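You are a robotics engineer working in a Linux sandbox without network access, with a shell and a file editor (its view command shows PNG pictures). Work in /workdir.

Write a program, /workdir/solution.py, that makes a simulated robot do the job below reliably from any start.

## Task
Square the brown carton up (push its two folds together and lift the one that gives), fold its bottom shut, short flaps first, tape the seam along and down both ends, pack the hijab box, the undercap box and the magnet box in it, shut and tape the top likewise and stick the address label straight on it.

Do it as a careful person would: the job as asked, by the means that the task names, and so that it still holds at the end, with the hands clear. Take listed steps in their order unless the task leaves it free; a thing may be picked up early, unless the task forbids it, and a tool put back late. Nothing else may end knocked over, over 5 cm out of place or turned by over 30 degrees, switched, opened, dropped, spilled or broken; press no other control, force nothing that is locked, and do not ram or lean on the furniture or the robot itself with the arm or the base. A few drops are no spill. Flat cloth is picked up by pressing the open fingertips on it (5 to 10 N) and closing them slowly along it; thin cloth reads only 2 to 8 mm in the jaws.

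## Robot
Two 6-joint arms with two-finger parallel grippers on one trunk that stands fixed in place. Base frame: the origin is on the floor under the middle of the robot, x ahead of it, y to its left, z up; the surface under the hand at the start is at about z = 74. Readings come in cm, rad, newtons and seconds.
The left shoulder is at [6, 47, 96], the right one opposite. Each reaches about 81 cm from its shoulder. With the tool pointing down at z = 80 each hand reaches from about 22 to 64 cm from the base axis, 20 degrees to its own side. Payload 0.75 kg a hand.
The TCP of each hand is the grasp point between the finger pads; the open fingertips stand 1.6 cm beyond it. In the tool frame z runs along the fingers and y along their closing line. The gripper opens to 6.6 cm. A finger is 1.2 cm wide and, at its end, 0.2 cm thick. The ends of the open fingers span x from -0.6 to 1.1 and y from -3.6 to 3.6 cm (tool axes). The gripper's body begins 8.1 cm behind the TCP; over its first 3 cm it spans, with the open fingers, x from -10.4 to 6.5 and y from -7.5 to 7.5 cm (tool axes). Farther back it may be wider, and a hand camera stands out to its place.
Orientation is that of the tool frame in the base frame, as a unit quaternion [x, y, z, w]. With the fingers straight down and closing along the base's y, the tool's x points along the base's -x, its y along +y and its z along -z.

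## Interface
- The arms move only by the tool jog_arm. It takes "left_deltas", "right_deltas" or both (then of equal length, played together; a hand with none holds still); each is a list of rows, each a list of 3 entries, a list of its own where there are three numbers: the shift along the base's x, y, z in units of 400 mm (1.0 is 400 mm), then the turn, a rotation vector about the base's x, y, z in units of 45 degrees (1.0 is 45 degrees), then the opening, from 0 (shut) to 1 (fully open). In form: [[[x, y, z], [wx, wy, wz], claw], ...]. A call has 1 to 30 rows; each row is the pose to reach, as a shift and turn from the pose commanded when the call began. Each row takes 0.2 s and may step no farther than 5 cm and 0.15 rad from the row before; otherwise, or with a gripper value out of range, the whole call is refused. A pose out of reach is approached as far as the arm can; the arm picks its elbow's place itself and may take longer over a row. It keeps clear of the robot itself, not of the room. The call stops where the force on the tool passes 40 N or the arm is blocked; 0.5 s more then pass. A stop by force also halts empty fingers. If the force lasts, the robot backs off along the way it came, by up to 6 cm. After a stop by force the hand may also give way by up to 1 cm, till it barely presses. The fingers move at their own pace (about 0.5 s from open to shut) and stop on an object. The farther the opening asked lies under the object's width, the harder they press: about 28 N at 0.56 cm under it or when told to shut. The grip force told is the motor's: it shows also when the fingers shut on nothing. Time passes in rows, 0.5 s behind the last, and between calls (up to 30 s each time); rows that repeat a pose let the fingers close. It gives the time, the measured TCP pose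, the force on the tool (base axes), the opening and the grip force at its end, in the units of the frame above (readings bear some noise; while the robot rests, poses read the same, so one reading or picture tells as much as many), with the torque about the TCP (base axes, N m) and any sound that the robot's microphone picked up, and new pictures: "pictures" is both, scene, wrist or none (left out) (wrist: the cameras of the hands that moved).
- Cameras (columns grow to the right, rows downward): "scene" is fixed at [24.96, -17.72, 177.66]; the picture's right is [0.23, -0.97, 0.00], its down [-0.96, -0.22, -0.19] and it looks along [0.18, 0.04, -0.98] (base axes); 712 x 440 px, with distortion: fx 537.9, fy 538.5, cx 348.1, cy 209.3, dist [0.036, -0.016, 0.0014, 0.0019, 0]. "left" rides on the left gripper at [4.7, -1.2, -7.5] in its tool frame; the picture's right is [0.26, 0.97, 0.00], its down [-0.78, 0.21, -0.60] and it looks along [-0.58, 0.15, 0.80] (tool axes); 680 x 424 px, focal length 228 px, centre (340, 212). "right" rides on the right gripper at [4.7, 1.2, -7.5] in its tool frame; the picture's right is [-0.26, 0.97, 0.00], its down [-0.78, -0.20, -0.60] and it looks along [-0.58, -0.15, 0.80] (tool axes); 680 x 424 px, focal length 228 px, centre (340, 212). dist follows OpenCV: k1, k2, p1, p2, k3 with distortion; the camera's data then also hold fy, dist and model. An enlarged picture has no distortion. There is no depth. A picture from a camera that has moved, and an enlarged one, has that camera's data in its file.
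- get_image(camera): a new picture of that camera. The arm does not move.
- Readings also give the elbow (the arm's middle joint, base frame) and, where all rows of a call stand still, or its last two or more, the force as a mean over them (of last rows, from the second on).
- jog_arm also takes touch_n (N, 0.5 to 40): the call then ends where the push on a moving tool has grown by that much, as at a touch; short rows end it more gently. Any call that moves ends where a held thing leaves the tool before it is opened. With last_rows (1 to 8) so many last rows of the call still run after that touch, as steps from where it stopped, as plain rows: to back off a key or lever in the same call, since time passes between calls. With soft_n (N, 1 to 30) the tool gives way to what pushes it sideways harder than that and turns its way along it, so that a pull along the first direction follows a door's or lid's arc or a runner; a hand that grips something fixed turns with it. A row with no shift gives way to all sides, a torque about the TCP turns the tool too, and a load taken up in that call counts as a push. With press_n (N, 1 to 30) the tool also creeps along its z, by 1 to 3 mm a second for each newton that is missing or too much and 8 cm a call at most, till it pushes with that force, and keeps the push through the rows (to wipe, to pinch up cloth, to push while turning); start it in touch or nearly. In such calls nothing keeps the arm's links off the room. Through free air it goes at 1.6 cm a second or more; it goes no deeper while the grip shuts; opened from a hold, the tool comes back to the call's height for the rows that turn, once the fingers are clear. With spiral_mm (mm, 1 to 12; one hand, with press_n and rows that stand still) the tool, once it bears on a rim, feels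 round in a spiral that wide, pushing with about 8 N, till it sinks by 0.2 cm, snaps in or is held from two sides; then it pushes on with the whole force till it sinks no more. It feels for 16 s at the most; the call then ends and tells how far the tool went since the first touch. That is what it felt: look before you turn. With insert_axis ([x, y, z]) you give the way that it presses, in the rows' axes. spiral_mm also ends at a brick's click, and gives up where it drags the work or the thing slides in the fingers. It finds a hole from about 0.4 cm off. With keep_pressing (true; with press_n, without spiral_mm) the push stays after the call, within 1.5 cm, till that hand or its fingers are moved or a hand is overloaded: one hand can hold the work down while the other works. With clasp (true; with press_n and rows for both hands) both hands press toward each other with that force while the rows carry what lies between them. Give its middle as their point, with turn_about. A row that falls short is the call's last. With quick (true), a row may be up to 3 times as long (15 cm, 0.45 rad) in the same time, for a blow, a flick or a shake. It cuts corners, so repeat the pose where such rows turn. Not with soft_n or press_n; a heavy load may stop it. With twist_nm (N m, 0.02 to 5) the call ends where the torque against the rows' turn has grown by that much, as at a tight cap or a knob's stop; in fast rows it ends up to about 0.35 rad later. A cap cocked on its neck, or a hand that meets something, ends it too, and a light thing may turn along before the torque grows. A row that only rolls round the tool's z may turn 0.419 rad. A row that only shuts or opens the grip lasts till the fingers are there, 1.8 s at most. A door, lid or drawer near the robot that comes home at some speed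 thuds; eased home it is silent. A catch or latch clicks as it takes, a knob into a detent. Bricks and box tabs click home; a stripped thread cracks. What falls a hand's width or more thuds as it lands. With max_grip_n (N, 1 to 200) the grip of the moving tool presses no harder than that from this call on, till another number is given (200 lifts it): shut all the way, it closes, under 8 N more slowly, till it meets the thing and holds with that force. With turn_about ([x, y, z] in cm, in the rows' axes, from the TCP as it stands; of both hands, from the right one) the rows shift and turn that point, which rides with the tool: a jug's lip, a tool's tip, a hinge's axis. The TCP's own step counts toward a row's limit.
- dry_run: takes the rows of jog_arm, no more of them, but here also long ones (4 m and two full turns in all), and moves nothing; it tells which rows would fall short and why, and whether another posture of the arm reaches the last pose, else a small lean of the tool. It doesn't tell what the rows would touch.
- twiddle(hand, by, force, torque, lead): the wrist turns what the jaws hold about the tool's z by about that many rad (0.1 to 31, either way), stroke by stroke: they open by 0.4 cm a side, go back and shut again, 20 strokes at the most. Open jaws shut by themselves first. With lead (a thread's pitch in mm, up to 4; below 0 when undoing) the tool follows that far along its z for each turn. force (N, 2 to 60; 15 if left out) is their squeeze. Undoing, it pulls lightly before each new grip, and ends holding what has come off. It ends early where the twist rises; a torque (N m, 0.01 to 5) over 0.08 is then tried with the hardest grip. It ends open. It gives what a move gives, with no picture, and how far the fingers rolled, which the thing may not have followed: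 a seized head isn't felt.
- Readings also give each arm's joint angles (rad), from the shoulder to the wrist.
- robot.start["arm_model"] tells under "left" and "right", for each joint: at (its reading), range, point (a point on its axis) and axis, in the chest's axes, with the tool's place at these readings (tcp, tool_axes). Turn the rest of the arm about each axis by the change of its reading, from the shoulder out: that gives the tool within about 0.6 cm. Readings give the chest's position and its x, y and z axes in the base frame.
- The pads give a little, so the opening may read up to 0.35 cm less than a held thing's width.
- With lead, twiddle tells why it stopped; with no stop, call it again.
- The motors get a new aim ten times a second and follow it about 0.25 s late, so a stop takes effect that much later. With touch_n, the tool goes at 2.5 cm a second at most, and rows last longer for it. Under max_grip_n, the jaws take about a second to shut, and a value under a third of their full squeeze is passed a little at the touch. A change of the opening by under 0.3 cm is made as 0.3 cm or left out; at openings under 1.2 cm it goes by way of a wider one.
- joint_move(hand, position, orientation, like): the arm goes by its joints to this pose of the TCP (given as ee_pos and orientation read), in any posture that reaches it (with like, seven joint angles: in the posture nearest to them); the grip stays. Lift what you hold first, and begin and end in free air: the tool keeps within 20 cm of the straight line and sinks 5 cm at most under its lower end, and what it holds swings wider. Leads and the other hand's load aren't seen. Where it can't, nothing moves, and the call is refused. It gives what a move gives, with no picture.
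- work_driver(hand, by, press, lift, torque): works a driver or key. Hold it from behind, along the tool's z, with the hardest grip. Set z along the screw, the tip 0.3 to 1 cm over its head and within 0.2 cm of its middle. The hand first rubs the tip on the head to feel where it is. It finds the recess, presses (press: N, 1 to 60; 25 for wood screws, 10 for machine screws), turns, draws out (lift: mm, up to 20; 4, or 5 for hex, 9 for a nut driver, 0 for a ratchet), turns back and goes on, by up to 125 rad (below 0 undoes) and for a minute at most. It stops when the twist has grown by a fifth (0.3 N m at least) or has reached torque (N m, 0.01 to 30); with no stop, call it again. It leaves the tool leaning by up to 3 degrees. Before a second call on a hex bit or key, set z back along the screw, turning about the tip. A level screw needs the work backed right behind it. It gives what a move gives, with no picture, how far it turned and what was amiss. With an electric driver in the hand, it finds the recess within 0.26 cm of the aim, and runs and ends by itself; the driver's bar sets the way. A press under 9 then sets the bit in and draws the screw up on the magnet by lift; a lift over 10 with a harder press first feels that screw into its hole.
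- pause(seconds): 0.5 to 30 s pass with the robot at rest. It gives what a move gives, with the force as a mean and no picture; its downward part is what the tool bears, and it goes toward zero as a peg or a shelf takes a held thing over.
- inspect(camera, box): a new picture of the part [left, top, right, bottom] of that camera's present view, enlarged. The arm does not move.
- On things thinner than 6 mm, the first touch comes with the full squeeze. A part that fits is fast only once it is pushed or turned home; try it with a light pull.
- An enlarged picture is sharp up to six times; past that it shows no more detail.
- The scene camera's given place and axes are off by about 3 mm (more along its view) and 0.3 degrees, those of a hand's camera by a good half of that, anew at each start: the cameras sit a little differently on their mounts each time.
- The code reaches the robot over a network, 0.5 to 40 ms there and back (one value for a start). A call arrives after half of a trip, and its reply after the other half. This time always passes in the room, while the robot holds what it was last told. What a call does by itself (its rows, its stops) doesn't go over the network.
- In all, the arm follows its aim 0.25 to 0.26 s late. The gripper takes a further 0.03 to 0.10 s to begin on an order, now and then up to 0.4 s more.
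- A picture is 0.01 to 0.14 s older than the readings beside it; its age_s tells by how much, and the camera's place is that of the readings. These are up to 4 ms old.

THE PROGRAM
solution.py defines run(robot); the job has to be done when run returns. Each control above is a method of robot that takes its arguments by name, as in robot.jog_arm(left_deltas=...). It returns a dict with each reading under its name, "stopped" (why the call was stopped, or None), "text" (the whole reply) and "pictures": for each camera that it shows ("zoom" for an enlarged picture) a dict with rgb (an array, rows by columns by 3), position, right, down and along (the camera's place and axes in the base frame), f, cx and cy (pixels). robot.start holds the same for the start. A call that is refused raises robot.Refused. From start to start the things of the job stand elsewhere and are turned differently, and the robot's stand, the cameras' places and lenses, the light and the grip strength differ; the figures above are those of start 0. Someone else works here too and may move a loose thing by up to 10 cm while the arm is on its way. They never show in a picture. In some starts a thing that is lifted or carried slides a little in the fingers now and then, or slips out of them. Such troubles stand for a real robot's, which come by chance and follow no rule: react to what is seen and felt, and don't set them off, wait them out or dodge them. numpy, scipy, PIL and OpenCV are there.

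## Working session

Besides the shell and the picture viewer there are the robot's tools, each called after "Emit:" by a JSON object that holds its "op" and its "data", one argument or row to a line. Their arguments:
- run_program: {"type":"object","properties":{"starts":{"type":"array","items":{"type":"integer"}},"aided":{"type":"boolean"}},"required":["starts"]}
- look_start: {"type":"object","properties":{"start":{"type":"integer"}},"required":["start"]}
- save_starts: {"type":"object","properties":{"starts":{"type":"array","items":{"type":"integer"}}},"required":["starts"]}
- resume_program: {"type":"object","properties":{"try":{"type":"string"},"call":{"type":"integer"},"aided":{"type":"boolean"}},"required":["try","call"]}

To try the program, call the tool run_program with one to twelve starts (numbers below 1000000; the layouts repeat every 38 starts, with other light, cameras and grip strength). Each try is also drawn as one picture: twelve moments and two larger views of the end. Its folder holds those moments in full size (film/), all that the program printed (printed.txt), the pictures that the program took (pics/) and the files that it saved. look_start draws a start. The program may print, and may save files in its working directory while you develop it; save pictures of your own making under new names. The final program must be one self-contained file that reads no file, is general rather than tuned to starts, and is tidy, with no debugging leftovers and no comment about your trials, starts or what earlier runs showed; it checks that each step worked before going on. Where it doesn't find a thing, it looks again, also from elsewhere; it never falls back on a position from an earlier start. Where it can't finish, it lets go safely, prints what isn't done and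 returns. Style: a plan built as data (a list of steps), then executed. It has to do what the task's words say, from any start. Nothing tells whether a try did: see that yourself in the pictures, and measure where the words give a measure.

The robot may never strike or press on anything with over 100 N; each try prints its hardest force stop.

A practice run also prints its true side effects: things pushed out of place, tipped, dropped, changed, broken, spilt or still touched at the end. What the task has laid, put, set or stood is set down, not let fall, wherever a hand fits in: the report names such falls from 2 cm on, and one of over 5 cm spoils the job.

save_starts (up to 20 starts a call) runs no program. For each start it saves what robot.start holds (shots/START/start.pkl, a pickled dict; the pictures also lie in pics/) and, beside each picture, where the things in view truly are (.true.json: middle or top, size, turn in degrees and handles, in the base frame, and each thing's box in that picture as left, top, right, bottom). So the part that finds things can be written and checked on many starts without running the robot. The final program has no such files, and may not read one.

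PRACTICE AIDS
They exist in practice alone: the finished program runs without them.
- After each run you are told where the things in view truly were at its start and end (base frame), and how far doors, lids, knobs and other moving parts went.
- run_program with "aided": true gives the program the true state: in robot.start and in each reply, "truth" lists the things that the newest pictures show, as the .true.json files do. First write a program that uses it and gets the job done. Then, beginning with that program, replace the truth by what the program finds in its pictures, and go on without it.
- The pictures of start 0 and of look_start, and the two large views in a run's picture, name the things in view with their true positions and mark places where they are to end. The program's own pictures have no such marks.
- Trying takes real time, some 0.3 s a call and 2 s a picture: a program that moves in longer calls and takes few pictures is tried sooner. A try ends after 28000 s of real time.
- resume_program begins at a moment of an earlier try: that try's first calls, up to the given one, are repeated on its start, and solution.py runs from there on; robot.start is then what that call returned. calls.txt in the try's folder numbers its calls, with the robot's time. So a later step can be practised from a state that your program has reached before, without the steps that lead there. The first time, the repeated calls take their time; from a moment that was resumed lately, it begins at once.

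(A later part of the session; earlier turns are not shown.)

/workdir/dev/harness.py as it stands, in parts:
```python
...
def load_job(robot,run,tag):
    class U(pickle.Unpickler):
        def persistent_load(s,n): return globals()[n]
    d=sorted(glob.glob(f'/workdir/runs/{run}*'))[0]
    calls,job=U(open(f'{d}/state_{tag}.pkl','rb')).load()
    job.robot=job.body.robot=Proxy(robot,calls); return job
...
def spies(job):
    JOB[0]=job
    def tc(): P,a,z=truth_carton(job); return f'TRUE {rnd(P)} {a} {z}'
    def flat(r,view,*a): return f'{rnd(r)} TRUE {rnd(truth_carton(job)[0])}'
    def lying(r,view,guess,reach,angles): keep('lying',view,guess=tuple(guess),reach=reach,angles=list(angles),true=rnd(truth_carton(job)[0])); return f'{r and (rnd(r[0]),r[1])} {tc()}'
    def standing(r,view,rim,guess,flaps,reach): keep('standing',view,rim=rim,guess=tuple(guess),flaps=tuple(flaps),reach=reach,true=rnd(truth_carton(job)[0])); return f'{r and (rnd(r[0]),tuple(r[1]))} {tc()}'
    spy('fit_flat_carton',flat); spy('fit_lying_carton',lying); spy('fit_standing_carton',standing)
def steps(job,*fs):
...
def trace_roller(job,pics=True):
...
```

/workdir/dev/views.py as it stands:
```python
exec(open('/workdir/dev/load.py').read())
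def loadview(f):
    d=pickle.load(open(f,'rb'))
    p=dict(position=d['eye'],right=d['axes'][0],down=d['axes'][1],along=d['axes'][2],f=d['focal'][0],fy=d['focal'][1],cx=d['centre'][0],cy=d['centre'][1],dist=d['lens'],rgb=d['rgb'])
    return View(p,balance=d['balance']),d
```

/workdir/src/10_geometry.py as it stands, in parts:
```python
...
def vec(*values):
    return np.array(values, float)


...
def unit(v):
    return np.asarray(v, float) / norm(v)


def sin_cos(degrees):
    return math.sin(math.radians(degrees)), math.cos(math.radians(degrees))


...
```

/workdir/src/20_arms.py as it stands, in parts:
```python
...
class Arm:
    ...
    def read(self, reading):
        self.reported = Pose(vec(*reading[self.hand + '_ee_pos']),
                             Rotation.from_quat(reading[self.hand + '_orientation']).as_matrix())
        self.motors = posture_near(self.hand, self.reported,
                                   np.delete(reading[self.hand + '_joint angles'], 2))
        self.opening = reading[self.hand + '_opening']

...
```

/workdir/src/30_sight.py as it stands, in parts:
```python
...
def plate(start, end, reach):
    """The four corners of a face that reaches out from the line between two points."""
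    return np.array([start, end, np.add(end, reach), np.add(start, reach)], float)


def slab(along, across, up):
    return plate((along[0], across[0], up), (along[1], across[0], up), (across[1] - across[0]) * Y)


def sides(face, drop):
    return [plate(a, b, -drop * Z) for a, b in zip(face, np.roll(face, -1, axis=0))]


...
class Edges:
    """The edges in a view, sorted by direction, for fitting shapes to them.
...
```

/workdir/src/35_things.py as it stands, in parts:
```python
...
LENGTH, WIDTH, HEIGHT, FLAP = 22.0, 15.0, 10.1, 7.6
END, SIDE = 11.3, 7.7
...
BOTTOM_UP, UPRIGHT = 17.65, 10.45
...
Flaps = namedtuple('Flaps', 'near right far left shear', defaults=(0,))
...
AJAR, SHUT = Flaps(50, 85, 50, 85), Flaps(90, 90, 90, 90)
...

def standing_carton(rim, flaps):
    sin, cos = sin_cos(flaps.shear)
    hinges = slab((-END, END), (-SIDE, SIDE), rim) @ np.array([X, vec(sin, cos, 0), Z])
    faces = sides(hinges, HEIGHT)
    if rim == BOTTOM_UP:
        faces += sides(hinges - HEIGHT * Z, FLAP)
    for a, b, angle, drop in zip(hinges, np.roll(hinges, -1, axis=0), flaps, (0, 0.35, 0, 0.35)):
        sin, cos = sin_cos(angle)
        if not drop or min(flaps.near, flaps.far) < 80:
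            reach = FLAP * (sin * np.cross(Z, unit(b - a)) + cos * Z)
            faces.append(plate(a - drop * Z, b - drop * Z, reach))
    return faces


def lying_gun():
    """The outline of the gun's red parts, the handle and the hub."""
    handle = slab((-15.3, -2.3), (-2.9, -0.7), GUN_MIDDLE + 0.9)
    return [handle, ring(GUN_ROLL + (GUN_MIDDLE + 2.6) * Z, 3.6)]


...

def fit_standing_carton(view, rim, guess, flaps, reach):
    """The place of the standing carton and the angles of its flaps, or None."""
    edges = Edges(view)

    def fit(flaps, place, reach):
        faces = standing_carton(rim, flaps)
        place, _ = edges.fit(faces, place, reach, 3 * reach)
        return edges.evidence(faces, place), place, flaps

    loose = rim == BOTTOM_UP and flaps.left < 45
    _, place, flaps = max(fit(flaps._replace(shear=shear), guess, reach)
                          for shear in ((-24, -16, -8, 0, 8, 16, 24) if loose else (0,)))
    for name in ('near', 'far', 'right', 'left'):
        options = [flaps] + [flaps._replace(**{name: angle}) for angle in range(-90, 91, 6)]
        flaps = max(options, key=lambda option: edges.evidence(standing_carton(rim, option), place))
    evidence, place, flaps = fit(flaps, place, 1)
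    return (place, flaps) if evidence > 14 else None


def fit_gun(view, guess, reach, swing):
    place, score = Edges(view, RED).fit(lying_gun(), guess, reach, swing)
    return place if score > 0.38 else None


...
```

```bash
cd /workdir; cat src/60_tape.py src/80_label.py
```

```text
# --------------------------------------------------------------------------------------------
# Taping
# --------------------------------------------------------------------------------------------

GUN_HOLD = Pose(vec(-3.4, -1.8, -0.3), lean(X, 7, 180))
GUN_WEIGHT = 4.5
GUN_EXTENT = np.array([(along, across, up) for up in (-GUN_MIDDLE, GUN_MIDDLE) for along, across in
                       ((-15.5, -1.8), (-9, -1.8), (0, 5), (8, 5.5), (16, 0), (16, -6.5), (8, -6.5))])
ROLLER_RADIUS = 1.2
TAPE_WIDTH, TAIL = 4.8, 5.0
ROLLING_FORCE = 4.5

# The degrees by which the handle has twisted for each cm that it has forced the fingers apart.
PRYING = 50


def in_hand(points):
    """Points of the gun in the axes of the tool that holds it."""
    return (points - GUN_HOLD.p) @ GUN_HOLD.R


def gun_grasp(place):
    """The right hand on the lying gun's handle, turned a little if its wrist needs that."""
    def pose(twist):
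        return Pose(place.world(GUN_HOLD.p + GUN_MIDDLE * Z), turn(Z, twist) @ place.axes @ GUN_HOLD.R)

    return max(map(pose, (0, 3.5, -3.5, 7, -7)),
               key=lambda pose: min(0.0, best_posture('right', [moved(pose, 8 * Z), pose])[1]))


def holds_gun(job):
    return 1.5 < job.right.opening < 4.0


def take_gun(job):
    body, arm = job.body, job.right
    for _ in range(4):
        find_gun(job)
        grasp = gun_grasp(job.gun)
        body.reach(arm, moved(grasp, 14 * Z)._replace(grip=0.9), grasp)
        body.shift(arm, -7 * Z)
        body.settle(arm)
        seen = fit_gun(job.wrist_view(arm), job.gun, 2, 6)
        if seen and seen.near(job.gun, 1.5, 5, 360):
            grasp = gun_grasp(job.gun)
            body.go(arm, grasp, speed=1.5)
            body.settle(arm)
            body.go(arm, Pose(grip=0), hold=4, max_grip_n=200)
            arm.carry(in_hand(GUN_ROLLER), GUN_WEIGHT, in_hand(2 * X), in_hand(GUN_EXTENT))
            body.shift(arm, 4 * Z, speed=1, hold=3, may_stop=True)
            if holds_gun(job):
                body.shift(arm, 18 * Z - 6 * X, speed=2)
                return
            arm.empty()
            body.go(arm, Pose(grip=0.9), hold=3)
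        body.shift(arm, 10 * Z)
    raise Trouble('the tape gun does not come up')


def put_gun_back(job):
    body, arm, grasp = job.body, job.right, gun_grasp(job.gun)
    body.reach(arm, moved(grasp, 20 * Z - 6 * X), grasp)
    body.go(arm, moved(grasp, 4 * Z))
    body.settle(arm)
    arm.point = arm.centre
    for height in np.arange(2.4, -2, -0.6):
        body.go(arm, moved(grasp, height * Z), speed=0.7)
        if arm.lag()[2] < -0.5:
            break
    arm.empty()
    body.go(arm, arm.pose, Pose(grip=0.9), hold=2)
    body.go(arm, moved(arm.goal, -8 * arm.goal.R[:, 2]), moved(arm.goal, 20 * Z))


def gun_upright(place, tilt):
    """The tool's axes for the gun on its way along the carton, with its top tilted ahead."""
    return turn(place.n, -tilt) @ np.column_stack([-Z, place.u, -place.n]) @ GUN_HOLD.R


class Roller:
    """The gun's roller, feeling its way over the carton.

    Points are in the carton's axes, from the middle of its top.
    """

    def __init__(self, job):
        self.job, self.arm, self.place, self.top = job, job.right, job.carton, job.rim + 0.2
        self.handle, self.lead, self.push, self.cut = self.arm.opening, ZERO, ROLLING_FORCE, False

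    def pose(self, tilt, point, push=ZERO):
        return self.arm.at(self.place.world(point + self.top * Z), gun_upright(self.place, tilt), 0,
                           self.place.axes @ push)

    def force(self):
        return self.arm.force(free=self.place.n) @ self.place.axes

    def pried(self):
        """By what angle the load has twisted the handle between the fingers."""
        return PRYING * max(0.0, self.arm.opening - self.handle)

    def at(self):
        pose = self.arm.pose
        swing = np.cross(pose.R[:, 2], pose.R @ self.arm.point) @ self.place.axes
        swing *= math.copysign(math.radians(self.pried()), swing @ self.force())
        return self.place.local(self.arm.place()) - self.top * Z + swing

    def learn(self, error):
        """Notes that the roller is farther than it was taken to be by that much."""
        self.arm.point = self.arm.point + self.place.axes @ error @ self.arm.pose.R

    def go(self, tilt, point, push=ZERO):
        self.job.body.go(self.arm, self.pose(tilt, point + self.lead, push), speed=1.2, spin=0.06)
        self.cut = 'snap' in self.job.body.heard
        if not holds_gun(self.job):
            raise Trouble('the tape gun has slipped out of the fingers')
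        return point - self.at()

    def hover(self, tilt, point):
        """Comes to a point in the air, against the pull of the tape."""
        for _ in range(4):
            off = self.go(tilt, point)
            self.lead = np.clip(self.lead + 0.8 * off, -2.5, 2.5)
            if norm(off) < 0.5:
                return

    def sight(self):
        """Learns where the roller is from the tape that runs to it, as the scene camera shows it."""
        along, across, up = self.at()
        guess = self.place.shifted(along, across)
        band = slab((-ROLLER_RADIUS, 4.1), (-TAPE_WIDTH / 2, TAPE_WIDTH / 2), self.top + up + 0.8)
        seen, score = Edges(self.job.zoom(guess.at(2, 0, self.top), 9)).fit([band], guess, 2.5, 6)
        if score > 0.4:
            self.learn(guess.local(seen.at()))
        return score

    def press(self, tilt, point, normal):
        """Rolls to a point on a face, and presses on it as hard as the fingers allow."""
        self.lead = self.lead - (self.lead @ normal) * normal
        for _ in range(5):
            off, force = self.go(tilt, point, -self.push * normal), self.force() @ normal
            deep, give = off @ normal, self.arm.give(self.place.axes @ normal)
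            self.lead = np.clip(self.lead + 0.6 * (off - deep * normal), -2.5, 2.5)
            if self.cut:
                return
            if force < 2 and self.pried() < 1:
                self.learn(0.6 * normal)
                continue
            missing = min(ROLLING_FORCE - force, (3.5 - self.pried()) / 2.5)
            self.learn(np.clip(deep, -0.6, 0.6) * normal)
            self.push = float(np.clip(self.push + missing - np.clip(deep, -0.6, 0.6) / give, 2, 9))
            if missing < 1.2 and norm(off) < 1.2:
                return
        raise Trouble('the tape gun does not bear on the carton')


def easiest(hand, options):
    """The first of these paths that an arm follows easily, or else the easiest."""
    return max(options, key=lambda path: min(0.05, best_posture(hand, path)[1]))


def holding_paths(place, top):
    """The left hand's ways onto both long flaps near their end, and from there onto the far one."""
    def path(first, second):
        both, far = place.at(-6.5, 0, top), place.at(-3, 5.9, top)
        ahead, aside = lean(place.u, first), lean(heading(place.yaw - 55), second)
        return [tip_at(both + 12 * Z - 3 * place.u, ahead, 1), tip_at(both, ahead, 1),
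                tip_at(both + 5 * Z - 3 * place.u, ahead, 0),
                tip_at(far + 5 * Z - 6 * place.u + 2 * place.n, aside, 0), tip_at(far, aside, 0)]

    return easiest('left', [path(*tilts) for tilts in ((45, 50), (30, 35), (30, 25), (20, 20))])


def press_down(job, arm, pose, force):
    job.body.go(arm, moved(pose, 1.5 * Z)._replace(push=-4 * Z), speed=1.5)
    job.body.go(arm, pose._replace(push=-force * Z), speed=1)


def run_tape(job):
    """Holds the long flaps shut and draws one strip up one end, along the seam and down the other."""
    body, left, right, roller = job.body, job.left, job.right, Roller(job)
    holding, out = holding_paths(job.carton, roller.top), END + ROLLER_RADIUS
    body.reach(left, *holding)
    body.go(left, moved(holding[1], 7.5 * Z))
    body.settle(left)
    press_down(job, left, holding[1], 10)
    body.reach(right, *(roller.pose(tilt, vec(along, 0, up)) for tilt, along, up in (
        (-25, out + 4, 8), (-25, out, -TAIL), (10, 3, 1.2), (56, -out, 1.2), (32, -out, -TAIL))))
    roller.hover(-25, vec(out + 3, 0, 1))
    roller.sight()
    roller.hover(-25, vec(out + 1, 0, -TAIL))
    for up in (-TAIL, -3.2, -1.7):
        roller.press(-25, vec(out, 0, up), X)
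    roller.go(-25, vec(out + 0.3, 0, 2.4))
    roller.hover(5, vec(END - 1.5, 0, 2.4))
    for along in (END - 1.5, 6.5, 3):
        roller.press(8, vec(along, 0, ROLLER_RADIUS), Z)
    body.go(left, moved(holding[1], Z)._replace(push=ZERO), *holding[2:4], moved(holding[4], 3 * Z))
    body.settle(left)
    press_down(job, left, holding[4], 10)
    for along, tilt in ((0, 22), (-3, 36), (-6, 48), (-8.3, 52), (1.3 - END, 52)):
        roller.press(tilt, vec(along, 0, ROLLER_RADIUS), Z)
    roller.go(52, vec(-out - 0.8, 0, 1.6))
    roller.hover(56, vec(-out - 0.6, 0, -2))
    for tilt, up in ((56, -2), (54, -3.3), (46, -4.2), (39, -4.8), (33, -5.4), (28, -6)):
        roller.press(tilt, vec(-out, 0, up), -X)
        if roller.cut:
            break
    cut = roller.cut
    roller.go(tilt, vec(-out - 2.5, 0, up))
    body.shift(right, 14 * Z, speed=2)
    body.go(left, moved(holding[4], Z)._replace(push=ZERO), moved(holding[3], 4 * Z))
    job.stand_clear(arms=[left])
    if not cut:
        raise Trouble('the tape is not cut')
# --------------------------------------------------------------------------------------------
# The label
# --------------------------------------------------------------------------------------------

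LABEL_HOLD = 1.6


def take_label(job):
    """Pinches the label's free end and peels it off its feeder."""
    body, arm = job.body, job.left
    find_label(job)
    label, R = job.label, lean(job.label.u, 68, -90)

    def at(along, up=0.0, grip=None):
        return tip_at(label.at(along - LABEL_SIZE[0] / 2, 0, FEEDER_HEIGHT + up), R, grip)

    body.reach(arm, at(-4, 7, 0.5), at(LABEL_HOLD))
    body.go(arm, at(-2.5))
    body.settle(arm)
    body.go(arm, at(LABEL_HOLD), speed=1)
    body.settle(arm)
    body.go(arm, Pose(grip=0), hold=5, max_grip_n=200)
    body.go(arm, at(LABEL_HOLD, 1.5), at(LABEL_HOLD - 1, 6.5), at(LABEL_HOLD - 8, 13.5), speed=1)
```

```bash
cd /workdir; cat src/70_parking.py src/75_boxes.py
```

```text
# --------------------------------------------------------------------------------------------
# Making room: the boxes wait where they are out of the way and can be taken to be packed
# --------------------------------------------------------------------------------------------

# How far the fingers are tilted along the box, and how far along it they hold it.
Grasp = namedtuple('Grasp', 'tilt along')
SPREAD = 34


def on_box(box, grasp, place=Place(0, 0, 0)):
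    return Pose(place.at(grasp.along, 0, box.size[2] - 0.6), lean(place.u, grasp.tilt), 1)


def packing_grasp(box):
    """The grasp that keeps the hand's camera inside the wall when the box lies across the carton."""
    return Grasp(22, min(3.0, box.size[0] / 2 - 3.2))


def descent_points(pose):
    return np.vstack([outer_points(moved(pose, up * Z)) for up in (0, 5)])


def can_reach(job, pose, without, spare=0.4):
    """Whether the left hand can come down to a pose."""
    if slack('left', pose) < 3.5:
        return False
    points = descent_points(pose)
    return (job.room.clearance(points, without) > spare and points[:, 2].min() > TABLE + 0.2
            and best_posture('left', [moved(pose, 6 * Z), pose])[1] > -0.03)


def possible_grasps(job, box, place, without):
    """The grasps that take a box from a place, each with the way round that it goes with."""
    far = box.size[0] / 2 - 2.2
    for spare, tilt, along, way in itertools.product((1.0, 0.4), (0, 15, -15, 28, -28, 40), (0, -far, far),
                                                     place.both_ways()):
        if can_reach(job, on_box(box, Grasp(tilt, along), way), without, spare):
            yield Grasp(tilt, along), way


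def footprint(box):
    length, width, _ = box.size
    return grid((-length / 2, length / 2), (-width / 2, width / 2), 1, 1.4).reshape(-1, 3)


def drag_plan(job, box):
    """The shut fingers' pose on a box and a shift that brings it to where it can be grasped, or None."""
    start = job.boxes[box]
    home = bearing(SHOULDER['left'] - start.at())
    for length, turned in itertools.product((4, 7, 10, 13), (0, 30, -30, 60, -60, 90, -90, 130, -130)):
        shift = length * heading(home + turned)
        end = Place(*(start.at() + shift)[:2], start.yaw)
        swept = np.vstack([start.toward(end, share).world(footprint(box)) for share in (0.3, 0.6, 1)])
        if (job.room.clearance(swept, [box.name]) < 0.6 or job.room.elbow_room(swept).min() < 0.5
                or not any(possible_grasps(job, box, end, [box.name]))):
            continue
        for tilt, roll, swing in itertools.product((20, 35, 48), (0, 90, -90), (0, 20, -20)):
            pose = tip_at(start.at(up=box.size[2]), lean(-heading(home + swing), tilt, roll), 0)
            if all(can_reach(job, moved(pose, share * shift), [box.name]) for share in (0, 0.5, 1)):
                return pose, shift
    return None


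def open_carton(place):
    return Block(place, 2 * END, 2 * (SIDE + FLAP * sin_cos(SPREAD)[0]), UPRIGHT + FLAP)


def needed_points(job):
    """The low points that the carton and the hands take up until the boxes are packed."""
    points = [standing_points(job, job.standing)]
    if job.rim is None:
        slide = [job.carton.toward(job.squaring, share) for share in np.linspace(0, 1, 6)]
        points += [squaring_points(job, job.squaring)] + [flat_points(place) for place in slide]
    points = np.vstack(points)
    return points[points[:, 2] < TABLE + 4.8]


class Spots:
    """The places where a box could wait if it were the only one: its own first, then the roomiest."""

    def __init__(self, job, box):
        room, needed = job.room, spatial.cKDTree(needed_points(job)[:, :2])
        hold = on_box(box, packing_grasp(box))
        self.body, self.hand = Place(0, 0, 0).world(footprint(box)), descent_points(hold)
        self.places = np.array(job.boxes[box].both_ways() + list(itertools.product(
            np.arange(26.5, 58), np.arange(6, 42), range(0, 360, 15))))
        self.spare = np.full(len(self.places), 1.0)
        self._need(4.0, [hold.p - WRIST_TO_TCP * hold.R[:, 2]],
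                   lambda wrists: ARM_LENGTH - np.linalg.norm(wrists - SHOULDER['left'], axis=-1))
        self._need(0.5, self.body, room.elbow_room)
        self._need(0.7, self.body, partial(room.distances, without=MOVABLE))
        self._need(1.0, self.body, lambda points: needed.query(points[..., :2])[0])
        self._need(1.0, self.hand, partial(block_distance, open_carton(job.standing)))
        self._need(0.5, self.hand, partial(room.distances, without=MOVABLE))
        own = (self.places[:, :2] == job.boxes[box][:2]).all(axis=1)
        away = np.linalg.norm(self.places[:, :2] - job.standing[:2], axis=1)
        self.places = self.places[np.argsort(-(9 * own + self.spare + away / 100))]

    def _world(self, points):
        (x, y, z), (middle_x, middle_y, yaw) = np.transpose(points), self.places.T[..., None]
        sin, cos = np.sin(np.radians(yaw)), np.cos(np.radians(yaw))
        return np.stack(np.broadcast_arrays(middle_x + x * cos - y * sin, middle_y + x * sin + y * cos, z),
                        axis=-1)

    def _need(self, least, points, distance):
        spare = np.minimum(self.spare, distance(self._world(points)).min(axis=1) - least)
        self.places, self.spare = self.places[spare > 0], spare[spare > 0]

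    def clear_of(self, beside, under_hand):
        """Those that keep the box clear of some blocks, and the hand that takes it of others."""
        good = np.ones(len(self.places), bool)
        for blocks, points, least in ((beside, self.body, 1.2), (under_hand, self.hand, 0.7)):
            for block in blocks:
                good &= block_distance(block, self._world(points)).min(axis=1) > least
        return [Place(*place) for place in self.places[good]]


def parking_plan(job, spots, settled):
    """Moves that bring all boxes to spots where none blocks the hand's way to another, or None.

    settled holds the pose from which each box that already has its spot will be taken.
    """
    for box in [box for box in spots if box not in settled]:
        start, tried, order = job.boxes[box], [], BOXES.index(box)
        grasps = list(itertools.islice(possible_grasps(job, box, start, [box.name]), 6))
        hands = np.vstack([descent_points(settled[other]) for other in BOXES[:order] if other in settled]
                          + [ZERO])
        for goal in spots[box].clear_of(
                [job.room.blocks[other.name] for other in job.boxes if other != box],
                [job.room.blocks[other.name] for other in BOXES[order:] if other in settled]):
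            stays, hold = goal.near(start, 0.01, 0.01), on_box(box, packing_grasp(box), goal)
            if len(tried) == 7 or not (stays or grasps):
                break
            if (any(goal.near(place, 4, 35) for place in tried)
                    or block_distance(Block(goal, *box.size), hands).min() < 0.7
                    or best_posture('left', [moved(hold, 6 * Z), hold])[1] < 0.05):
                continue
            moves = ((box, grasp, way, end) for grasp, way in grasps for end in goal.both_ways()
                     if can_reach(job, on_box(box, grasp, end), [box.name]))
            moves = [] if stays else list(itertools.islice(moves, 1))
            if stays or moves:
                tried.append(goal)
                note_box(job, box, goal)
                rest = parking_plan(job, spots, {**settled, box: hold})
                note_box(job, box, start)
                if rest is not None:
                    return moves + rest
    return [] if len(settled) == len(spots) else None
# --------------------------------------------------------------------------------------------
# Moving and packing the boxes
# --------------------------------------------------------------------------------------------

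BOX_WEIGHT, BOX_GRIP = 1.0, 20
FLOOR = 0.35


def holds_box(job, box):
    return abs(job.left.opening - box.size[1] + 0.1) < 0.45


def look_closely(job, box, place):
    """The box's place as the left hand's camera sees it, if it is still about there."""
    seen = fit_box(job.wrist_view(job.left), box, place, 2, 8)
    return seen[0] if seen and seen[0].near(place, 1.6, 8) else None


def take_box(job, box, grasp, place):
    """Picks a box up. Gives the TCP's pose in the box's axes."""
    body, arm, pose = job.body, job.left, on_box(box, grasp, place)
    body.reach(arm, moved(pose, 7 * Z), pose)
    body.shift(arm, -2.5 * Z)
    body.settle(arm)
    place = look_closely(job, box, place)
    if not place:
        body.shift(arm, 5 * Z)
        raise Trouble(f'the {box.name} is no longer where it was')
    pose = on_box(box, grasp, place)
    body.go(arm, moved(pose, 3 * Z), speed=1)
    body.settle(arm)
    body.go(arm, pose, speed=1)
    if arm.lag()[2] < -0.9:
        body.shift(arm, 7 * Z)
        raise Trouble(f'the fingers do not get round the {box.name}')
    body.go(arm, Pose(grip=0), hold=7, max_grip_n=BOX_GRIP)
    hold = Pose(place.local(arm.pose.p) * (1, 0, 1), on_box(box, grasp).R)
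    corners = np.vstack(cuboid(box.size)[1:])
    arm.carry(-hold.p @ hold.R, BOX_WEIGHT, (box.size[2] / 2 * Z - hold.p) @ hold.R, (corners - hold.p) @ hold.R)
    del job.room.blocks[box.name]
    body.shift(arm, 7 * Z, speed=1.2, may_stop=True)
    if not holds_box(job, box):
        raise Trouble(f'the {box.name} does not come up')
    return hold


def hold_now(job, box, hold):
    """The TCP's pose in the axes of the held box, which may have slid between the fingers."""
    if not holds_box(job, box):
        raise Trouble(f'the {box.name} has slipped out of the fingers')
    (length, width, height), pose = box.size, job.left.pose
    axes, sideways = pose.R @ hold.R.T, turn(X, -90)
    view = job.wrist_view(job.left).seen_from(pose.p + axes @ (height / 2 * Z - hold.p), axes @ sideways.T)
    slid, score = Edges(view, box.colour).fit(cuboid((length, height, width), -width / 2), Place(0, 0, 0), 1.5, 12)
    if score < 0.3:
        return hold
    back = sideways @ slid.axes.T @ sideways.T
    return Pose(back @ (hold.p - vec(slid.x, 0, height / 2 + slid.y)) + height / 2 * Z, back @ hold.R)


def holding_at(hold, base, axes):
    """The pose that gives the held box these axes, with the middle of its base at a point."""
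    return Pose(base + axes @ hold.p, axes @ hold.R)


def let_go(job):
    job.left.empty()
    job.body.go(job.left, job.left.pose, Pose(grip=1), hold=4)


def move_box(job, box, grasp, start, goal):
    body, arm = job.body, job.left
    hold = take_box(job, box, grasp, start)
    pose = holding_at(hold, goal.at(), goal.axes)
    body.reach(arm, moved(pose, 7 * Z), pose)
    pose = holding_at(hold_now(job, box, hold), goal.at(), goal.axes)
    body.go(arm, moved(pose, 5 * Z))
    body.settle(arm)
    body.go(arm, moved(pose, -0.5 * Z), speed=1)
    let_go(job)
    note_box(job, box, goal)
    body.shift(arm, 8 * Z, speed=2)


def drag_box(job, box, pose, shift):
    body, arm = job.body, job.left
    body.reach(arm, moved(pose, 6 * Z), pose, moved(pose, shift))
    body.go(arm, moved(pose, 3 * Z))
    body.settle(arm)
    if look_closely(job, box, job.boxes[box]):
        body.go(arm, pose, pose._replace(push=-5 * Z), speed=1)
        body.go(arm, moved(pose, shift)._replace(push=-5 * Z + 2 * unit(shift)), speed=0.8)
    body.go(arm, Pose(push=ZERO), Pose(arm.goal.p + 7 * Z), speed=2)


def make_room(job):
    """Brings the boxes out of the way of the work on the carton, and within reach to be packed."""
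    for _ in range(7):
        find_boxes(job)
        stuck = [box for box, place in job.boxes.items()
                 if not any(possible_grasps(job, box, place, MOVABLE[1:]))]
        drags = [(box, *drag) for box in stuck for drag in [drag_plan(job, box)] if drag]
        if drags:
            drag_box(job, *drags[0])
            continue
        moves = choose_parking(job, [box for box in job.boxes if box not in stuck])
        for move in moves:
            move_box(job, *move)
        if not stuck:
            return
        if not moves:
            break
    raise Trouble('a box is out of reach')


def choose_parking(job, boxes):
    for job.standing in [job.carton] if job.rim else standing_places(job):
        moves = parking_plan(job, {box: Spots(job, box) for box in boxes}, {})
        if moves is not None:
            return moves
    raise Trouble('there is no room for the boxes beside the carton')


def packing_path(job, box, hold, level):
    """The held box's way down into the middle of the carton, where it lies across it.

    The hand leans as far as it must to reach, so that the box lands on its near lower edge.
    """
    place, half = job.carton, box.size[1] / 2

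    def pose(way, up):
        for angle in range(0, 41):
            axes = turn(-place.n, angle) @ way.axes
            edge = place.at(-half + 0.22 * min(max(angle - 17, 0), up * 3), 0, level + up)
            leaning = holding_at(hold, edge + half * turn(-place.n, angle) @ place.u, axes)
            if slack('left', leaning) > 3.6:
                break
        return leaning

    paths = [[pose(way, up) for up in np.linspace(20 - level, 0, 9)]
             for way in place._replace(yaw=place.yaw - 90).both_ways()]
    paths.sort(key=lambda path: abs(path[-1].R[:, 2] @ place.u))
    return max(paths, key=lambda path: min(-0.02, best_posture('left', path)[1]))


def pack(job, box):
    """Lays a box across the middle of the carton, on the boxes that are in it."""
    body, arm, grasp = job.body, job.left, packing_grasp(box)
    level = FLOOR + sum(other.size[2] for other in BOXES if other not in job.boxes)
    find_carton(job)
    for _ in range(2):
        find_box(job, box)
        ways = [way for way in job.boxes[box].both_ways()
                if can_reach(job, on_box(box, grasp, way), [box.name], 0.1)]
        if ways:
            break
        make_room(job)
    else:
        raise Trouble(f'the hand cannot take the {box.name} to pack it')
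    hold = take_box(job, box, grasp, ways[0])
    body.reach(arm, *packing_path(job, box, hold, level))
    path = packing_path(job, box, hold_now(job, box, hold), level)
    body.go(arm, *path[:3], speed=1.5)
    body.settle(arm, times=2)
    body.go(arm, *path[3:], moved(path[-1], -0.4 * Z), speed=0.8)
    let_go(job)
    del job.boxes[box]
    body.go(arm, *path[-2::-1], speed=1.5)
```

```bash
cd /workdir; cat dev/harness.py; cat dev/r5.py; cat dev/t41.py; cat dev/t44.py; cat build.py
```

```text
import pickle,time,json,sys,traceback,os,glob
np.set_printoptions(precision=2, suppress=True, linewidth=160)
LOGF=None
def log(*a):
    global LOGF
    LOGF=LOGF or open('log.txt','w'); print(*a,file=LOGF,flush=True)
class Proxy:
    def __init__(s,robot,calls=0): s._r=robot; s.start=robot.start; s.Refused=robot.Refused; s.calls=calls; s.truth={}; s.time=robot.start.get('time',0); s._note(robot.start)
    def _note(s,r):
        if r.get('truth'):
            s.newest=r['truth']
            for t in r['truth']: s.truth[t['name']]=dict(t,call=s.calls)
        s.time=r.get('time',s.time)
    def __getattr__(s,name):
        f=getattr(s._r,name)
        def call(**k):
            s.calls+=1; r=f(**k); s._note(r)
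            x=' | '.join(l for l in r['text'].split('\n') if l and not l.startswith(('time','left_','right_','chest','left joints allow','right joints allow','stop')))
            if name in('jog_arm','joint_move','pause') and (r.get('stopped') or x): log(f'   !! call {s.calls}',r.get('stopped') or '',x[:200])
            return r
        return call
def pack_state(o):
    return o
def save_job(job,tag):
    r=job.robot; job.robot=job.body.robot=None; wm=job.body.__dict__.pop('move',None)
    mod=sys.modules.get(Job.__module__)
    try:
        import io
        class P(pickle.Pickler):
            def persistent_id(s,o):
                if isinstance(o,type) and globals().get(o.__name__) is o and o.__module__==Job.__module__: return o.__name__
                if callable(o) and getattr(o,'__name__',None) and globals().get(o.__name__) is o and getattr(o,'__module__',None)==Job.__module__: return o.__name__
        with open(f'state_{tag}.pkl','wb') as f: P(f).dump((r.calls,job))
    finally:
        job.robot=job.body.robot=r
        if wm: job.body.move=wm
    log(f'== saved {tag} call {r.calls} t={r.time:.0f}')
def load_job(robot,run,tag):
    class U(pickle.Unpickler):
        def persistent_load(s,n): return globals()[n]
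    d=sorted(glob.glob(f'/workdir/runs/{run}*'))[0]
    calls,job=U(open(f'{d}/state_{tag}.pkl','rb')).load()
    job.robot=job.body.robot=Proxy(robot,calls); return job
def tr(job,name):
    return job.robot.truth.get(name)

def truth_carton(job):
    o={t['name'][13:] or 'front wall':t for t in job.robot.newest if t['name'].startswith('brown') and 'centre' in t}
    ang={''.join(w[0] for w in k.split()):round(t['now']) for k,t in o.items() if 'now' in t}
    P=None; f=o.get('front wall')
    if f and f['centre'][2]<75: P=Place(*f['centre'][:2],f['yaw'])
    elif f and job.carton:
        yaw=job.carton.yaw+wrap(f['yaw']-job.carton.yaw,180); c=vec(*f['centre']); n=heading(yaw+90)
        P=Place(*(c+n*7.55*np.sign((job.carton.at()-c)@n))[:2],yaw)
    return P,ang,f and (f['centre'][2],f['tilt'])
def spy(name,show):
    f=globals()[name]
    def g(*a,**k):
        t=time.time(); r=f(*a,**k); log('  ',name,show(r,*a),f'{time.time()-t:.1f}s'); return r
    g.__name__=name; globals()[name]=g
JOB=[None]
def rnd(x): return None if x is None else np.round(np.array(x,float),1).tolist()
def keep(kind,view,**k):
    job=JOB[0]; os.makedirs('views',exist_ok=True)
    pickle.dump(dict(kind=kind,rgb=view.rgb,eye=view.eye,axes=view.axes,focal=view.focal,centre=view.centre,lens=view.lens,balance=view.balance,truth=job.robot.newest,**k),open(f'views/{job.robot.calls:04d}_{kind}.pkl','wb'))
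def spies(job):
    JOB[0]=job
    def tc(): P,a,z=truth_carton(job); return f'TRUE {rnd(P)} {a} {z}'
    def flat(r,view,*a): return f'{rnd(r)} TRUE {rnd(truth_carton(job)[0])}'
    def lying(r,view,guess,reach,angles): keep('lying',view,guess=tuple(guess),reach=reach,angles=list(angles),true=rnd(truth_carton(job)[0])); return f'{r and (rnd(r[0]),r[1])} {tc()}'
    def standing(r,view,rim,guess,flaps,reach): keep('standing',view,rim=rim,guess=tuple(guess),flaps=tuple(flaps),reach=reach,true=rnd(truth_carton(job)[0])); return f'{r and (rnd(r[0]),tuple(r[1]))} {tc()}'
    spy('fit_flat_carton',flat); spy('fit_lying_carton',lying); spy('fit_standing_carton',standing)
def steps(job,*fs):
    for f in fs:
        name=getattr(f,'__name__',None) or f.func.__name__
        log('>>',name,f'call {job.robot.calls} t={job.robot.time:.0f}')
        try: f(job)
        except Exception as e:
            log(traceback.format_exc()[-700:]); print('FAILED',name,repr(e)); save_job(job,'fail'); return False
        save_job(job,f'{job.robot.calls}')
    return True
def watch(job,fn):
    m=job.body.move
    def move(*a,**k):
        r=m(*a,**k); fn(); return r
    job.body.move=move
def wrist_zoom(job,arm,point,px=60):
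    v=job.wrist_view(arm); c=v.project(point); b=np.r_[c-(px*1.6,px),c+(px*1.6,px)]; b=np.clip(b,0,np.r_[v.size,v.size])
    job.robot.inspect(camera=arm.hand,box=b.round().astype(int).tolist())
class Done(Exception): pass

def walls(job):
    return {''.join(w[0] for w in (t['name'][13:] or 'f w').split()):(rnd(t['centre']),round(t.get('yaw',0)),round(t.get('tilt',0)),round(t.get('now',0))) for t in job.robot.newest if t['name'].startswith('brown') and 'centre' in t and ('wall' in t['name'] or t['name']=='brown carton')}
def chop(job,fn,n=3):
    m=job.body.move
    def move(w,**k):
        r=True
        for i in range(0,len(w),n):
            r=m(w[i:i+n],**k); fn()
            if not r: break
        return r
    job.body.move=move
def nosweep(job):
    s=job.body._sweep
    def sweep_(*a):
        m=job.body.__dict__.pop('move',None); s(*a)
        if m: job.body.move=m
    job.body._sweep=sweep_
def roller_true(job,place,top):
    t=next((t for t in job.robot.newest if t['name']=='red tape gun'),None)
    if not t or not t.get('handles'): return None
    c=vec(*t['centre']); d=unit(c-vec(*t['handles'][0])); n=place.n; w=unit(-n+d*(d@n)); a=turn(w,-10.9)@d; l=np.cross(w,a)
    return rnd(place.local(c+14.2*a-5*l)-top*Z),round(math.degrees(math.asin(a@place.u))),round(math.degrees(math.asin(a@n)))
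def trace_roller(job,pics=True):
    g=Roller.go
    def go(s,tilt,point,push=ZERO):
        r=g(s,tilt,point,push); t=''
        if pics:
            job.robot.get_image(camera='scene'); P,ang,_=truth_carton(job); P=P or s.place
            t=f"TRUE {roller_true(job,P,s.top)}"
        log('   go',job.robot.calls,rnd(point),tilt,round(norm(push),1),'at',rnd(s.at()),'lead',rnd(s.lead),'pt',rnd(s.arm.point-in_hand(GUN_ROLLER)),'F',rnd(s.force()),'pry',round(s.pried()),t,*[l for l in job.body.heard.split(chr(10)) if l.startswith('heard')])
        return r
    Roller.go=go
    si=Roller.sight
    def sight(s): r=si(s); log('   sight',round(r,2)); return r
    Roller.sight=sight
def eye_at(job,arm,eye,target,px=None):
    best=max((best_posture(arm.hand,[p])[1],i,p) for i,top in enumerate((Z,X,-X,Y,-Y,-Z+0.01*X)) for p in [camera_pose(arm.hand,eye,target,top)._replace(grip=1)] if job.room.clearance(outer_points(p))>1.5 and outer_points(p)[:,2].min()>TABLE+1.5)
    log('eye',best[:2]); job.body.reach(arm,best[2]); job.body.go(arm,Pose())
    if px: wrist_zoom(job,arm,target,px)
    else: job.wrist_view(arm)
def show_tape(job):
    top=job.rim+.2; P=job.carton
    job.stand_clear(); job.zoom(P.at(0,0,top),10)
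    for arm,s in((job.left,-1),(job.right,1)):
        if not len(arm.extent): eye_at(job,arm,P.at(s*24,0,top+8),P.at(s*11.3,0,top-2),90)
    job.stand_clear()
def run(robot):
    job=load_job(robot,'099','394'); spies(job); trace_roller(job,False)
    if steps(job,fold_short_flaps,fold_long_flaps,take_gun,run_tape): job.flaps=SHUT; steps(job,put_gun_back,show_tape)
exec(open('/workdir/dev/views.py').read())
import time
def ang(d): return {''.join(w[0] for w in t['name'][13:].split()):round(t['now']) for t in d['truth'] if t['name'].startswith('brown') and 'now' in t and abs(t['now'])>1}
for f in sorted(glob.glob('runs/*/views/*lying*')):
    v,d=loadview(f); t=time.time(); r=fit_lying_carton(v,Place(*d['guess']),d['reach'],d['angles'])
    print(f[5:8],r and (np.round(r[0],1),r[1],round(Edges(v).evidence(lying_carton(r[1]),r[0]))),d['true'],ang(d),round(time.time()-t,1))
for f in sorted(glob.glob('runs/*/views/*standing*')):
    v,d=loadview(f); t=time.time(); r=fit_standing_carton(v,d['rim'],Place(*d['guess']),Flaps(*d['flaps']),d['reach'])
    print(f[5:8],r and (np.round(r[0],1),tuple(r[1])),d['true'],ang(d),round(time.time()-t,1))
from views import *
ims=[]
for f,fl in (('runs/100_start22/views',Flaps(-44,88,-44,88)),('runs/098_start22/views',SHUT)):
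    g=sorted(glob.glob('/workdir/'+f+'/*standing*'))[1]; v,d=loadview(g)
    e=Edges(v); P,_=e.fit(standing_carton(d['rim'],fl),Place(*d['true']),1,3); im=v.rgb.copy(); draw(im,v,standing_carton(d['rim'],fl),P); c=v.project(P.at(up=d['rim'])).astype(int); ims.append(im[max(0,c[1]-190):c[1]+190,c[0]-190:c[0]+190])
    for n in ('near','right','far','left'): print(n,[round(e.evidence(standing_carton(d['rim'],fl._replace(**{n:a})),P)) for a in range(-90,91,12)])
sheet(ims,2,(700,700))
#!/usr/bin/env python3
"""build.py final | dev FILE"""
import sys,glob
src='\n\n'.join(open(f).read().rstrip('\n')+'\n' for f in sorted(glob.glob('/workdir/src/[0-9]*.py')))
if sys.argv[1]=='dev':
    src+='\n\n'+open('/workdir/dev/harness.py').read()+'\n\n'+open(sys.argv[2]).read()
open('/workdir/solution.py','w').write(src); compile(src,'solution.py','exec'); print(len(src.split('\n')),'lines')
```

```bash
cd /workdir; cp -r src src_bak2; python - <<'E'
import re
p='src/35_things.py'; s=open(p).read()
old=s[s.index("def standing_carton"):s.index("def lying_gun")]
new='''def standing_carton(rim, flaps):
    sin, cos = sin_cos(flaps.shear)
    hinges = slab((-END, END), (-SIDE, SIDE), rim) @ np.array([X, vec(sin, cos, 0), Z])
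    faces = sides(hinges, HEIGHT)
    if rim == BOTTOM_UP:
        faces += sides(hinges - HEIGHT * Z, FLAP)
    if flaps == SHUT:
        return faces + [hinges]
    for a, b, angle, drop in zip(hinges, np.roll(hinges, -1, axis=0), flaps, (0, 0.35, 0, 0.35)):
        (sin, cos), slot = sin_cos(angle), 0.5 * unit(b - a)
        if not drop or min(flaps.near, flaps.far) < 80:
            reach = FLAP * (sin * np.cross(Z, unit(b - a)) + cos * Z)
            faces.append(plate(a + slot - drop * Z, b - slot - drop * Z, reach))
    return faces


'''
s=s.replace(old,new)
old=s[s.index("def fit_standing_carton"):s.index("def fit_gun")]
new='''def fit_standing_carton(view, rim, guess, expected, reach):
    """The place of the standing carton and the angles of its flaps, or None."""
    edges = Edges(view)

    def merit(flaps, place):
        surprise = sum(min(abs(a - b) / 10, 4) for a, b in zip(flaps[:4], expected))
        return edges.evidence(standing_carton(rim, flaps), place) - surprise

    def fit(flaps, place, reach):
        place, _ = edges.fit(standing_carton(rim, flaps), place, reach, 3 * reach)
        return merit(flaps, place), place, flaps

    loose = rim == BOTTOM_UP and expected.left < 45
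    _, place, flaps = max(fit(expected._replace(shear=shear), guess, reach)
                          for shear in ((-24, -16, -8, 0, 8, 16, 24) if loose else (0,)))
    for name in () if expected == SHUT else ('near', 'far', 'right', 'left'):
        options = [flaps] + [flaps._replace(**{name: angle}) for angle in range(-90, 91, 6)]
        flaps = max(options, key=lambda option: merit(option, place))
    evidence, place, flaps = fit(flaps, place, 1)
    print('ev',round(evidence),end=' ')
    return (place, flaps) if evidence > 14 else None


'''
s=s.replace(old,new); open(p,'w').write(s)
E
cat dev/views.py | head -30; python dev/t41.py 2>&1 | tail -26
```

```text
exec(open('/workdir/dev/load.py').read())
def loadview(f):
    d=pickle.load(open(f,'rb'))
    p=dict(position=d['eye'],right=d['axes'][0],down=d['axes'][1],along=d['axes'][2],f=d['focal'][0],fy=d['focal'][1],cx=d['centre'][0],cy=d['centre'][1],dist=d['lens'],rgb=d['rgb'])
    return View(p,balance=d['balance']),d
081 (array([ 41.5, -13.1, -86.7]), 93, 58) [41.2, -13.1, -86.0] {'rw': 93, 'bw': 87} 3.9
088 (array([ 41.5, -13.1, -86.7]), 93, 58) [41.2, -13.1, -86.0] {'rw': 93, 'bw': 87} 3.2
ev 89 077 (array([ 39.4,  -6.7, -52.7]), (0, 0, 0, 0, 16)) [38.5, -5.2, -53.0] {'fbf': 1, 'rw': 74} 12.0
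ev 78 077 (array([ 40.8,  -8.8, -55.4]), (0, 85, 0, 85, 0)) [40.4, -8.6, -55.0] {'fbf': -1, 'rbf': 82, 'rw': 88, 'lbf': 75, 'ftf': 1} 2.5
ev 18 081 (array([ 33.6,  -5.4, -70.7]), (0, 24, 72, 0, -8)) [39.1, -3.5, -62.0] {'rw': 91} 13.4
ev -6 081 None [37.5, 17.2, -63.0] {'ltf': 1, 'lw': 69, 'ftf': 1} 3.3
ev -10 081 None [37.5, 17.2, -63.0] {'lw': 69, 'bw': 111, 'ltf': 1, 'ftf': 1} 3.4
ev 15 082 (array([ 40.7,  -0.9, -61.6]), (-90, 18, 60, 0, 0)) None {'rw': 92, 'bw': 88} 16.6
ev 85 088 (array([ 37.7,  -3.7, -53.5]), (0, 0, 0, 0, 8)) [37.3, -3.3, -54.0] {'rw': 83, 'lw': 83} 16.9
ev 87 088 (array([ 37.8,  -3.7, -53.8]), (0, 0, 0, 0, 8)) [37.3, -3.3, -54.0] {'rw': 83, 'lw': 83} 15.1
ev 86 088 (array([ 37.7,  -3.9, -54.9]), (0, 90, 0, 85, 0)) [37.5, -4.1, -55.0] {'fbf': -1, 'rbf': 92, 'rw': 90, 'lw': 90} 3.0
ev 85 088 (array([ 37.7,  -3.9, -55.2]), (0, 90, 0, 84, 0)) [37.5, -4.1, -55.0] {'fbf': -1, 'rbf': 92, 'rw': 90, 'lw': 90} 3.4
ev 47 088 (array([ 37.6,  -3.8, -54.8]), (50, 90, 50, 90, 0)) [37.4, -3.9, -54.0] {'fbf': 53, 'rbf': 92, 'rw': 90, 'lw': 90} 3.0
ev 45 094 (array([ 37.6,  -3.8, -54.4]), (90, 90, 90, 90, 0)) [37.5, -4.0, -54.0] {'rbf': 92, 'fbf': 90, 'rw': 90, 'lw': 90} 1.0
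ev 43 098 (array([ 37.6,  -4. , -54.6]), (90, 90, 90, 90, 0)) [37.4, -4.1, -54.0] {'rbf': 92, 'fbf': 90, 'rw': 90, 'lw': 90} 0.7
ev 41 098 (array([ 42. , -10.1, -73. ]), (90, 90, 90, 90, 0)) [42.0, -10.0, -73.0] {'rbf': 91, 'rw': 90, 'fbf': 90, 'bbf': 90} 1.6
ev 78 098 (array([ 42.8,  -9.7, -73.1]), (-6, 0, 0, 0, 0)) [42.7, -9.9, -73.0] {'rw': 90, 'bw': 90} 3.5
ev 79 098 (array([ 42.4,  -9.8, -72.3]), (0, 0, 0, 0, 0)) [42.7, -9.9, -73.0] {'rw': 90, 'bw': 90} 2.4
ev 78 099 (array([ 42.4,  -9.8, -72.3]), (0, 0, 0, 0, 0)) [42.7, -9.9, -73.0] {'rw': 90, 'bw': 90} 2.2
ev 85 099 (array([ 37.8,  -3.9, -52.9]), (0, 0, 0, 0, 0)) [38.1, -3.9, -54.0] {'bw': 90} 2.3
ev 96 099 (array([ 37.2,  -4.9, -50.6]), (-42, 0, -42, 0, 0)) [37.3, -4.9, -51.0] {'btf': -44, 'bw': 90} 2.4
ev 97 099 (array([ 37.2,  -4.9, -50.9]), (-42, 0, -42, 0, 0)) [37.3, -4.9, -51.0] {'btf': -44, 'bw': 90} 2.5
ev 99 099 (array([ 37.5,  -4.4, -51.7]), (-42, 0, -42, 0, 0)) [37.7, -4.3, -52.0] {'btf': -44, 'bw': 90} 2.6
ev 99 099 (array([ 37.5,  -4.4, -51.7]), (-42, 0, -42, 0, 0)) [37.7, -4.3, -52.0] {'btf': -44, 'bw': 90} 2.6
ev 100 100 (array([ 37.5,  -4.4, -51.9]), (-42, 0, -42, 0, 0)) [37.7, -4.3, -52.0] {'btf': -44, 'bw': 90} 2.5
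ev 108 100 (array([ 37.3,  -4.4, -51.8]), (-42, 85, -42, 85, 0)) [37.4, -4.3, -52.0] {'btf': -44, 'rtf': 88, 'bw': 90, 'rw': 90} 2.2
```

```bash
cd /workdir; sed -i "/print('ev'/d; s/if evidence > 14 else None/if evidence > 26 else None/" src/35_things.py
cat > dev/r5.py <<'E'
def run(robot):
    job=load_job(robot,'100','fail'); spies(job); trace_roller(job,False); job.flaps=Flaps(-43,88,-43,88)
    if steps(job,fold_long_flaps,take_gun,run_tape): job.flaps=SHUT; steps(job,put_gun_back,show_tape)
E
python build.py dev dev/r5.py; tail -3 runs/100_start22/calls.txt
```

```text
2394 lines
404 767.8 s jog_arm
405 770.3 s jog_arm
406 770.3 s inspect
```

Emit:
{"op": "resume_program", "data": {
  "try": "100_start22",
  "call": 406,
  "aided": true
}}

```text
start 22: the program ran to its end; ended at 933 s after 99 calls; force stops 0; side effects: none; picture: runs/101_start22/film.png
truly, at the start (base frame, cm): brown carton middle [38.6, -7.2, 74.2], turned -85.0 degrees; hijab box middle [48.9, 30.0, 75.9], turned -92.0 degrees; brown carton inside top [34.2, -7.5, 81.8], turned -85.0 degrees; undercap box middle [47.6, 11.6, 75.7], turned 17.0 degrees; magnet box middle [34.1, 22.8, 75.3], turned -104.0 degrees; address label middle [60.0, 24.3, 81.5], turned -60.0 degrees; rung bracket middle [38.3, 40.5, 76.1], turned -90.0 degrees; brown carton left bottom flap middle [29.9, -4.4, 74.8], turned to 0.0 degrees (shut 90.0, open 0.0); brown carton front bottom flap middle [29.8, -7.9, 74.2], turned to 0.0 degrees (shut 90.0, open 0.0); rung bracket middle [44.1, 40.5, 76.1], turned -86.0 degrees; brown carton left wall middle [38.4, -3.7, 74.8], turned to 2.0 degrees (shut 90.0, open 0.0); rung bracket middle [32.5, 40.5, 76.1], turned -94.0 degrees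; rung bracket middle [49.9, 40.5, 76.1], turned -94.0 degrees; brown carton back bottom flap middle [31.0, -22.8, 75.1], turned to 0.0 degrees (shut 90.0, open 0.0); brown carton back wall middle [39.9, -22.1, 75.1], turned to 178.0 degrees (shut 90.0, open 0.0); rung middle [46.5, 45.7, 75.9], turned 0.0 degrees
truly, at the end (base frame, cm): brown carton middle [43.2, 0.1, 79.2], turned -51.0 degrees; address label middle [60.0, 24.3, 81.5], turned -60.0 degrees; rung bracket middle [32.5, 40.5, 76.1], turned -94.0 degrees; rung bracket middle [38.3, 40.5, 76.1], turned -90.0 degrees; rung bracket middle [44.1, 40.5, 76.1], turned -86.0 degrees; rung middle [46.5, 45.7, 75.9], turned 0.0 degrees; rung bracket middle [49.9, 40.5, 76.1], turned -94.0 degrees; rung middle [46.5, 50.5, 75.9], turned 0.0 degrees; rung rest middle [46.5, 50.5, 75.0], turned -90.0 degrees; rung middle [46.5, 55.3, 75.9], turned 0.0 degrees; brown carton right top flap middle [41.8, -10.5, 84.0], turned to 89.6 degrees (shut 90.0, open 0.0); rung bracket middle [55.7, 40.5, 76.1], turned -90.0 degrees; brown carton back top flap middle [34.2, -7.2, 84.5], turned to 88.0 degrees (shut 90.0, open 0.0); brown carton right wall middle [44.2, -13.4, 79.2], turned to 89.8 degrees (shut 90.0, open 0.0); red tape gun middle [59.1, -46.8, 76.9], turned 29.0 degrees; brown carton left top flap middle [32.6, 1.0, 84.0], turned to 89.6 degrees (shut 90.0, open 0.0)
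truly, parts that move: brown carton left bottom flap turns from 90 (shut) to 0 (open) degrees: 0 at the start, 0 to 89.9 on the way, 89.6 at the end; brown carton front bottom flap turns from 90 (shut) to 0 (open) degrees: 0 at the start, 0 to 90.2 on the way, 90 at the end; brown carton left wall turns from 90 (shut) to 0 (open) degrees: 2 at the start, 2 to 89.8 on the way, 89.8 at the end; brown carton back bottom flap turns from 90 (shut) to 0 (open) degrees: 0 at the start, 0 to 90 on the way, 90 at the end; brown carton back wall turns from 90 (shut) to 0 (open) degrees: 178 at the start, 90.2 to 178 on the way, 90.2 at the end; brown carton left top flap turns from 90 (shut) to 0 (open) degrees: -0 at the start, -0 to 144.3 on the way, 89.6 at the end; brown carton front top flap turns from 90 (shut) to 0 (open) degrees: -42.4 at the start, -42.4 to 88.3 on the way, 87.6 at the end; brown carton back top flap turns from 90 (shut) to 0 (open) degrees: -44 at the start, -44 to 88.9 on the way, 88 at the end
```

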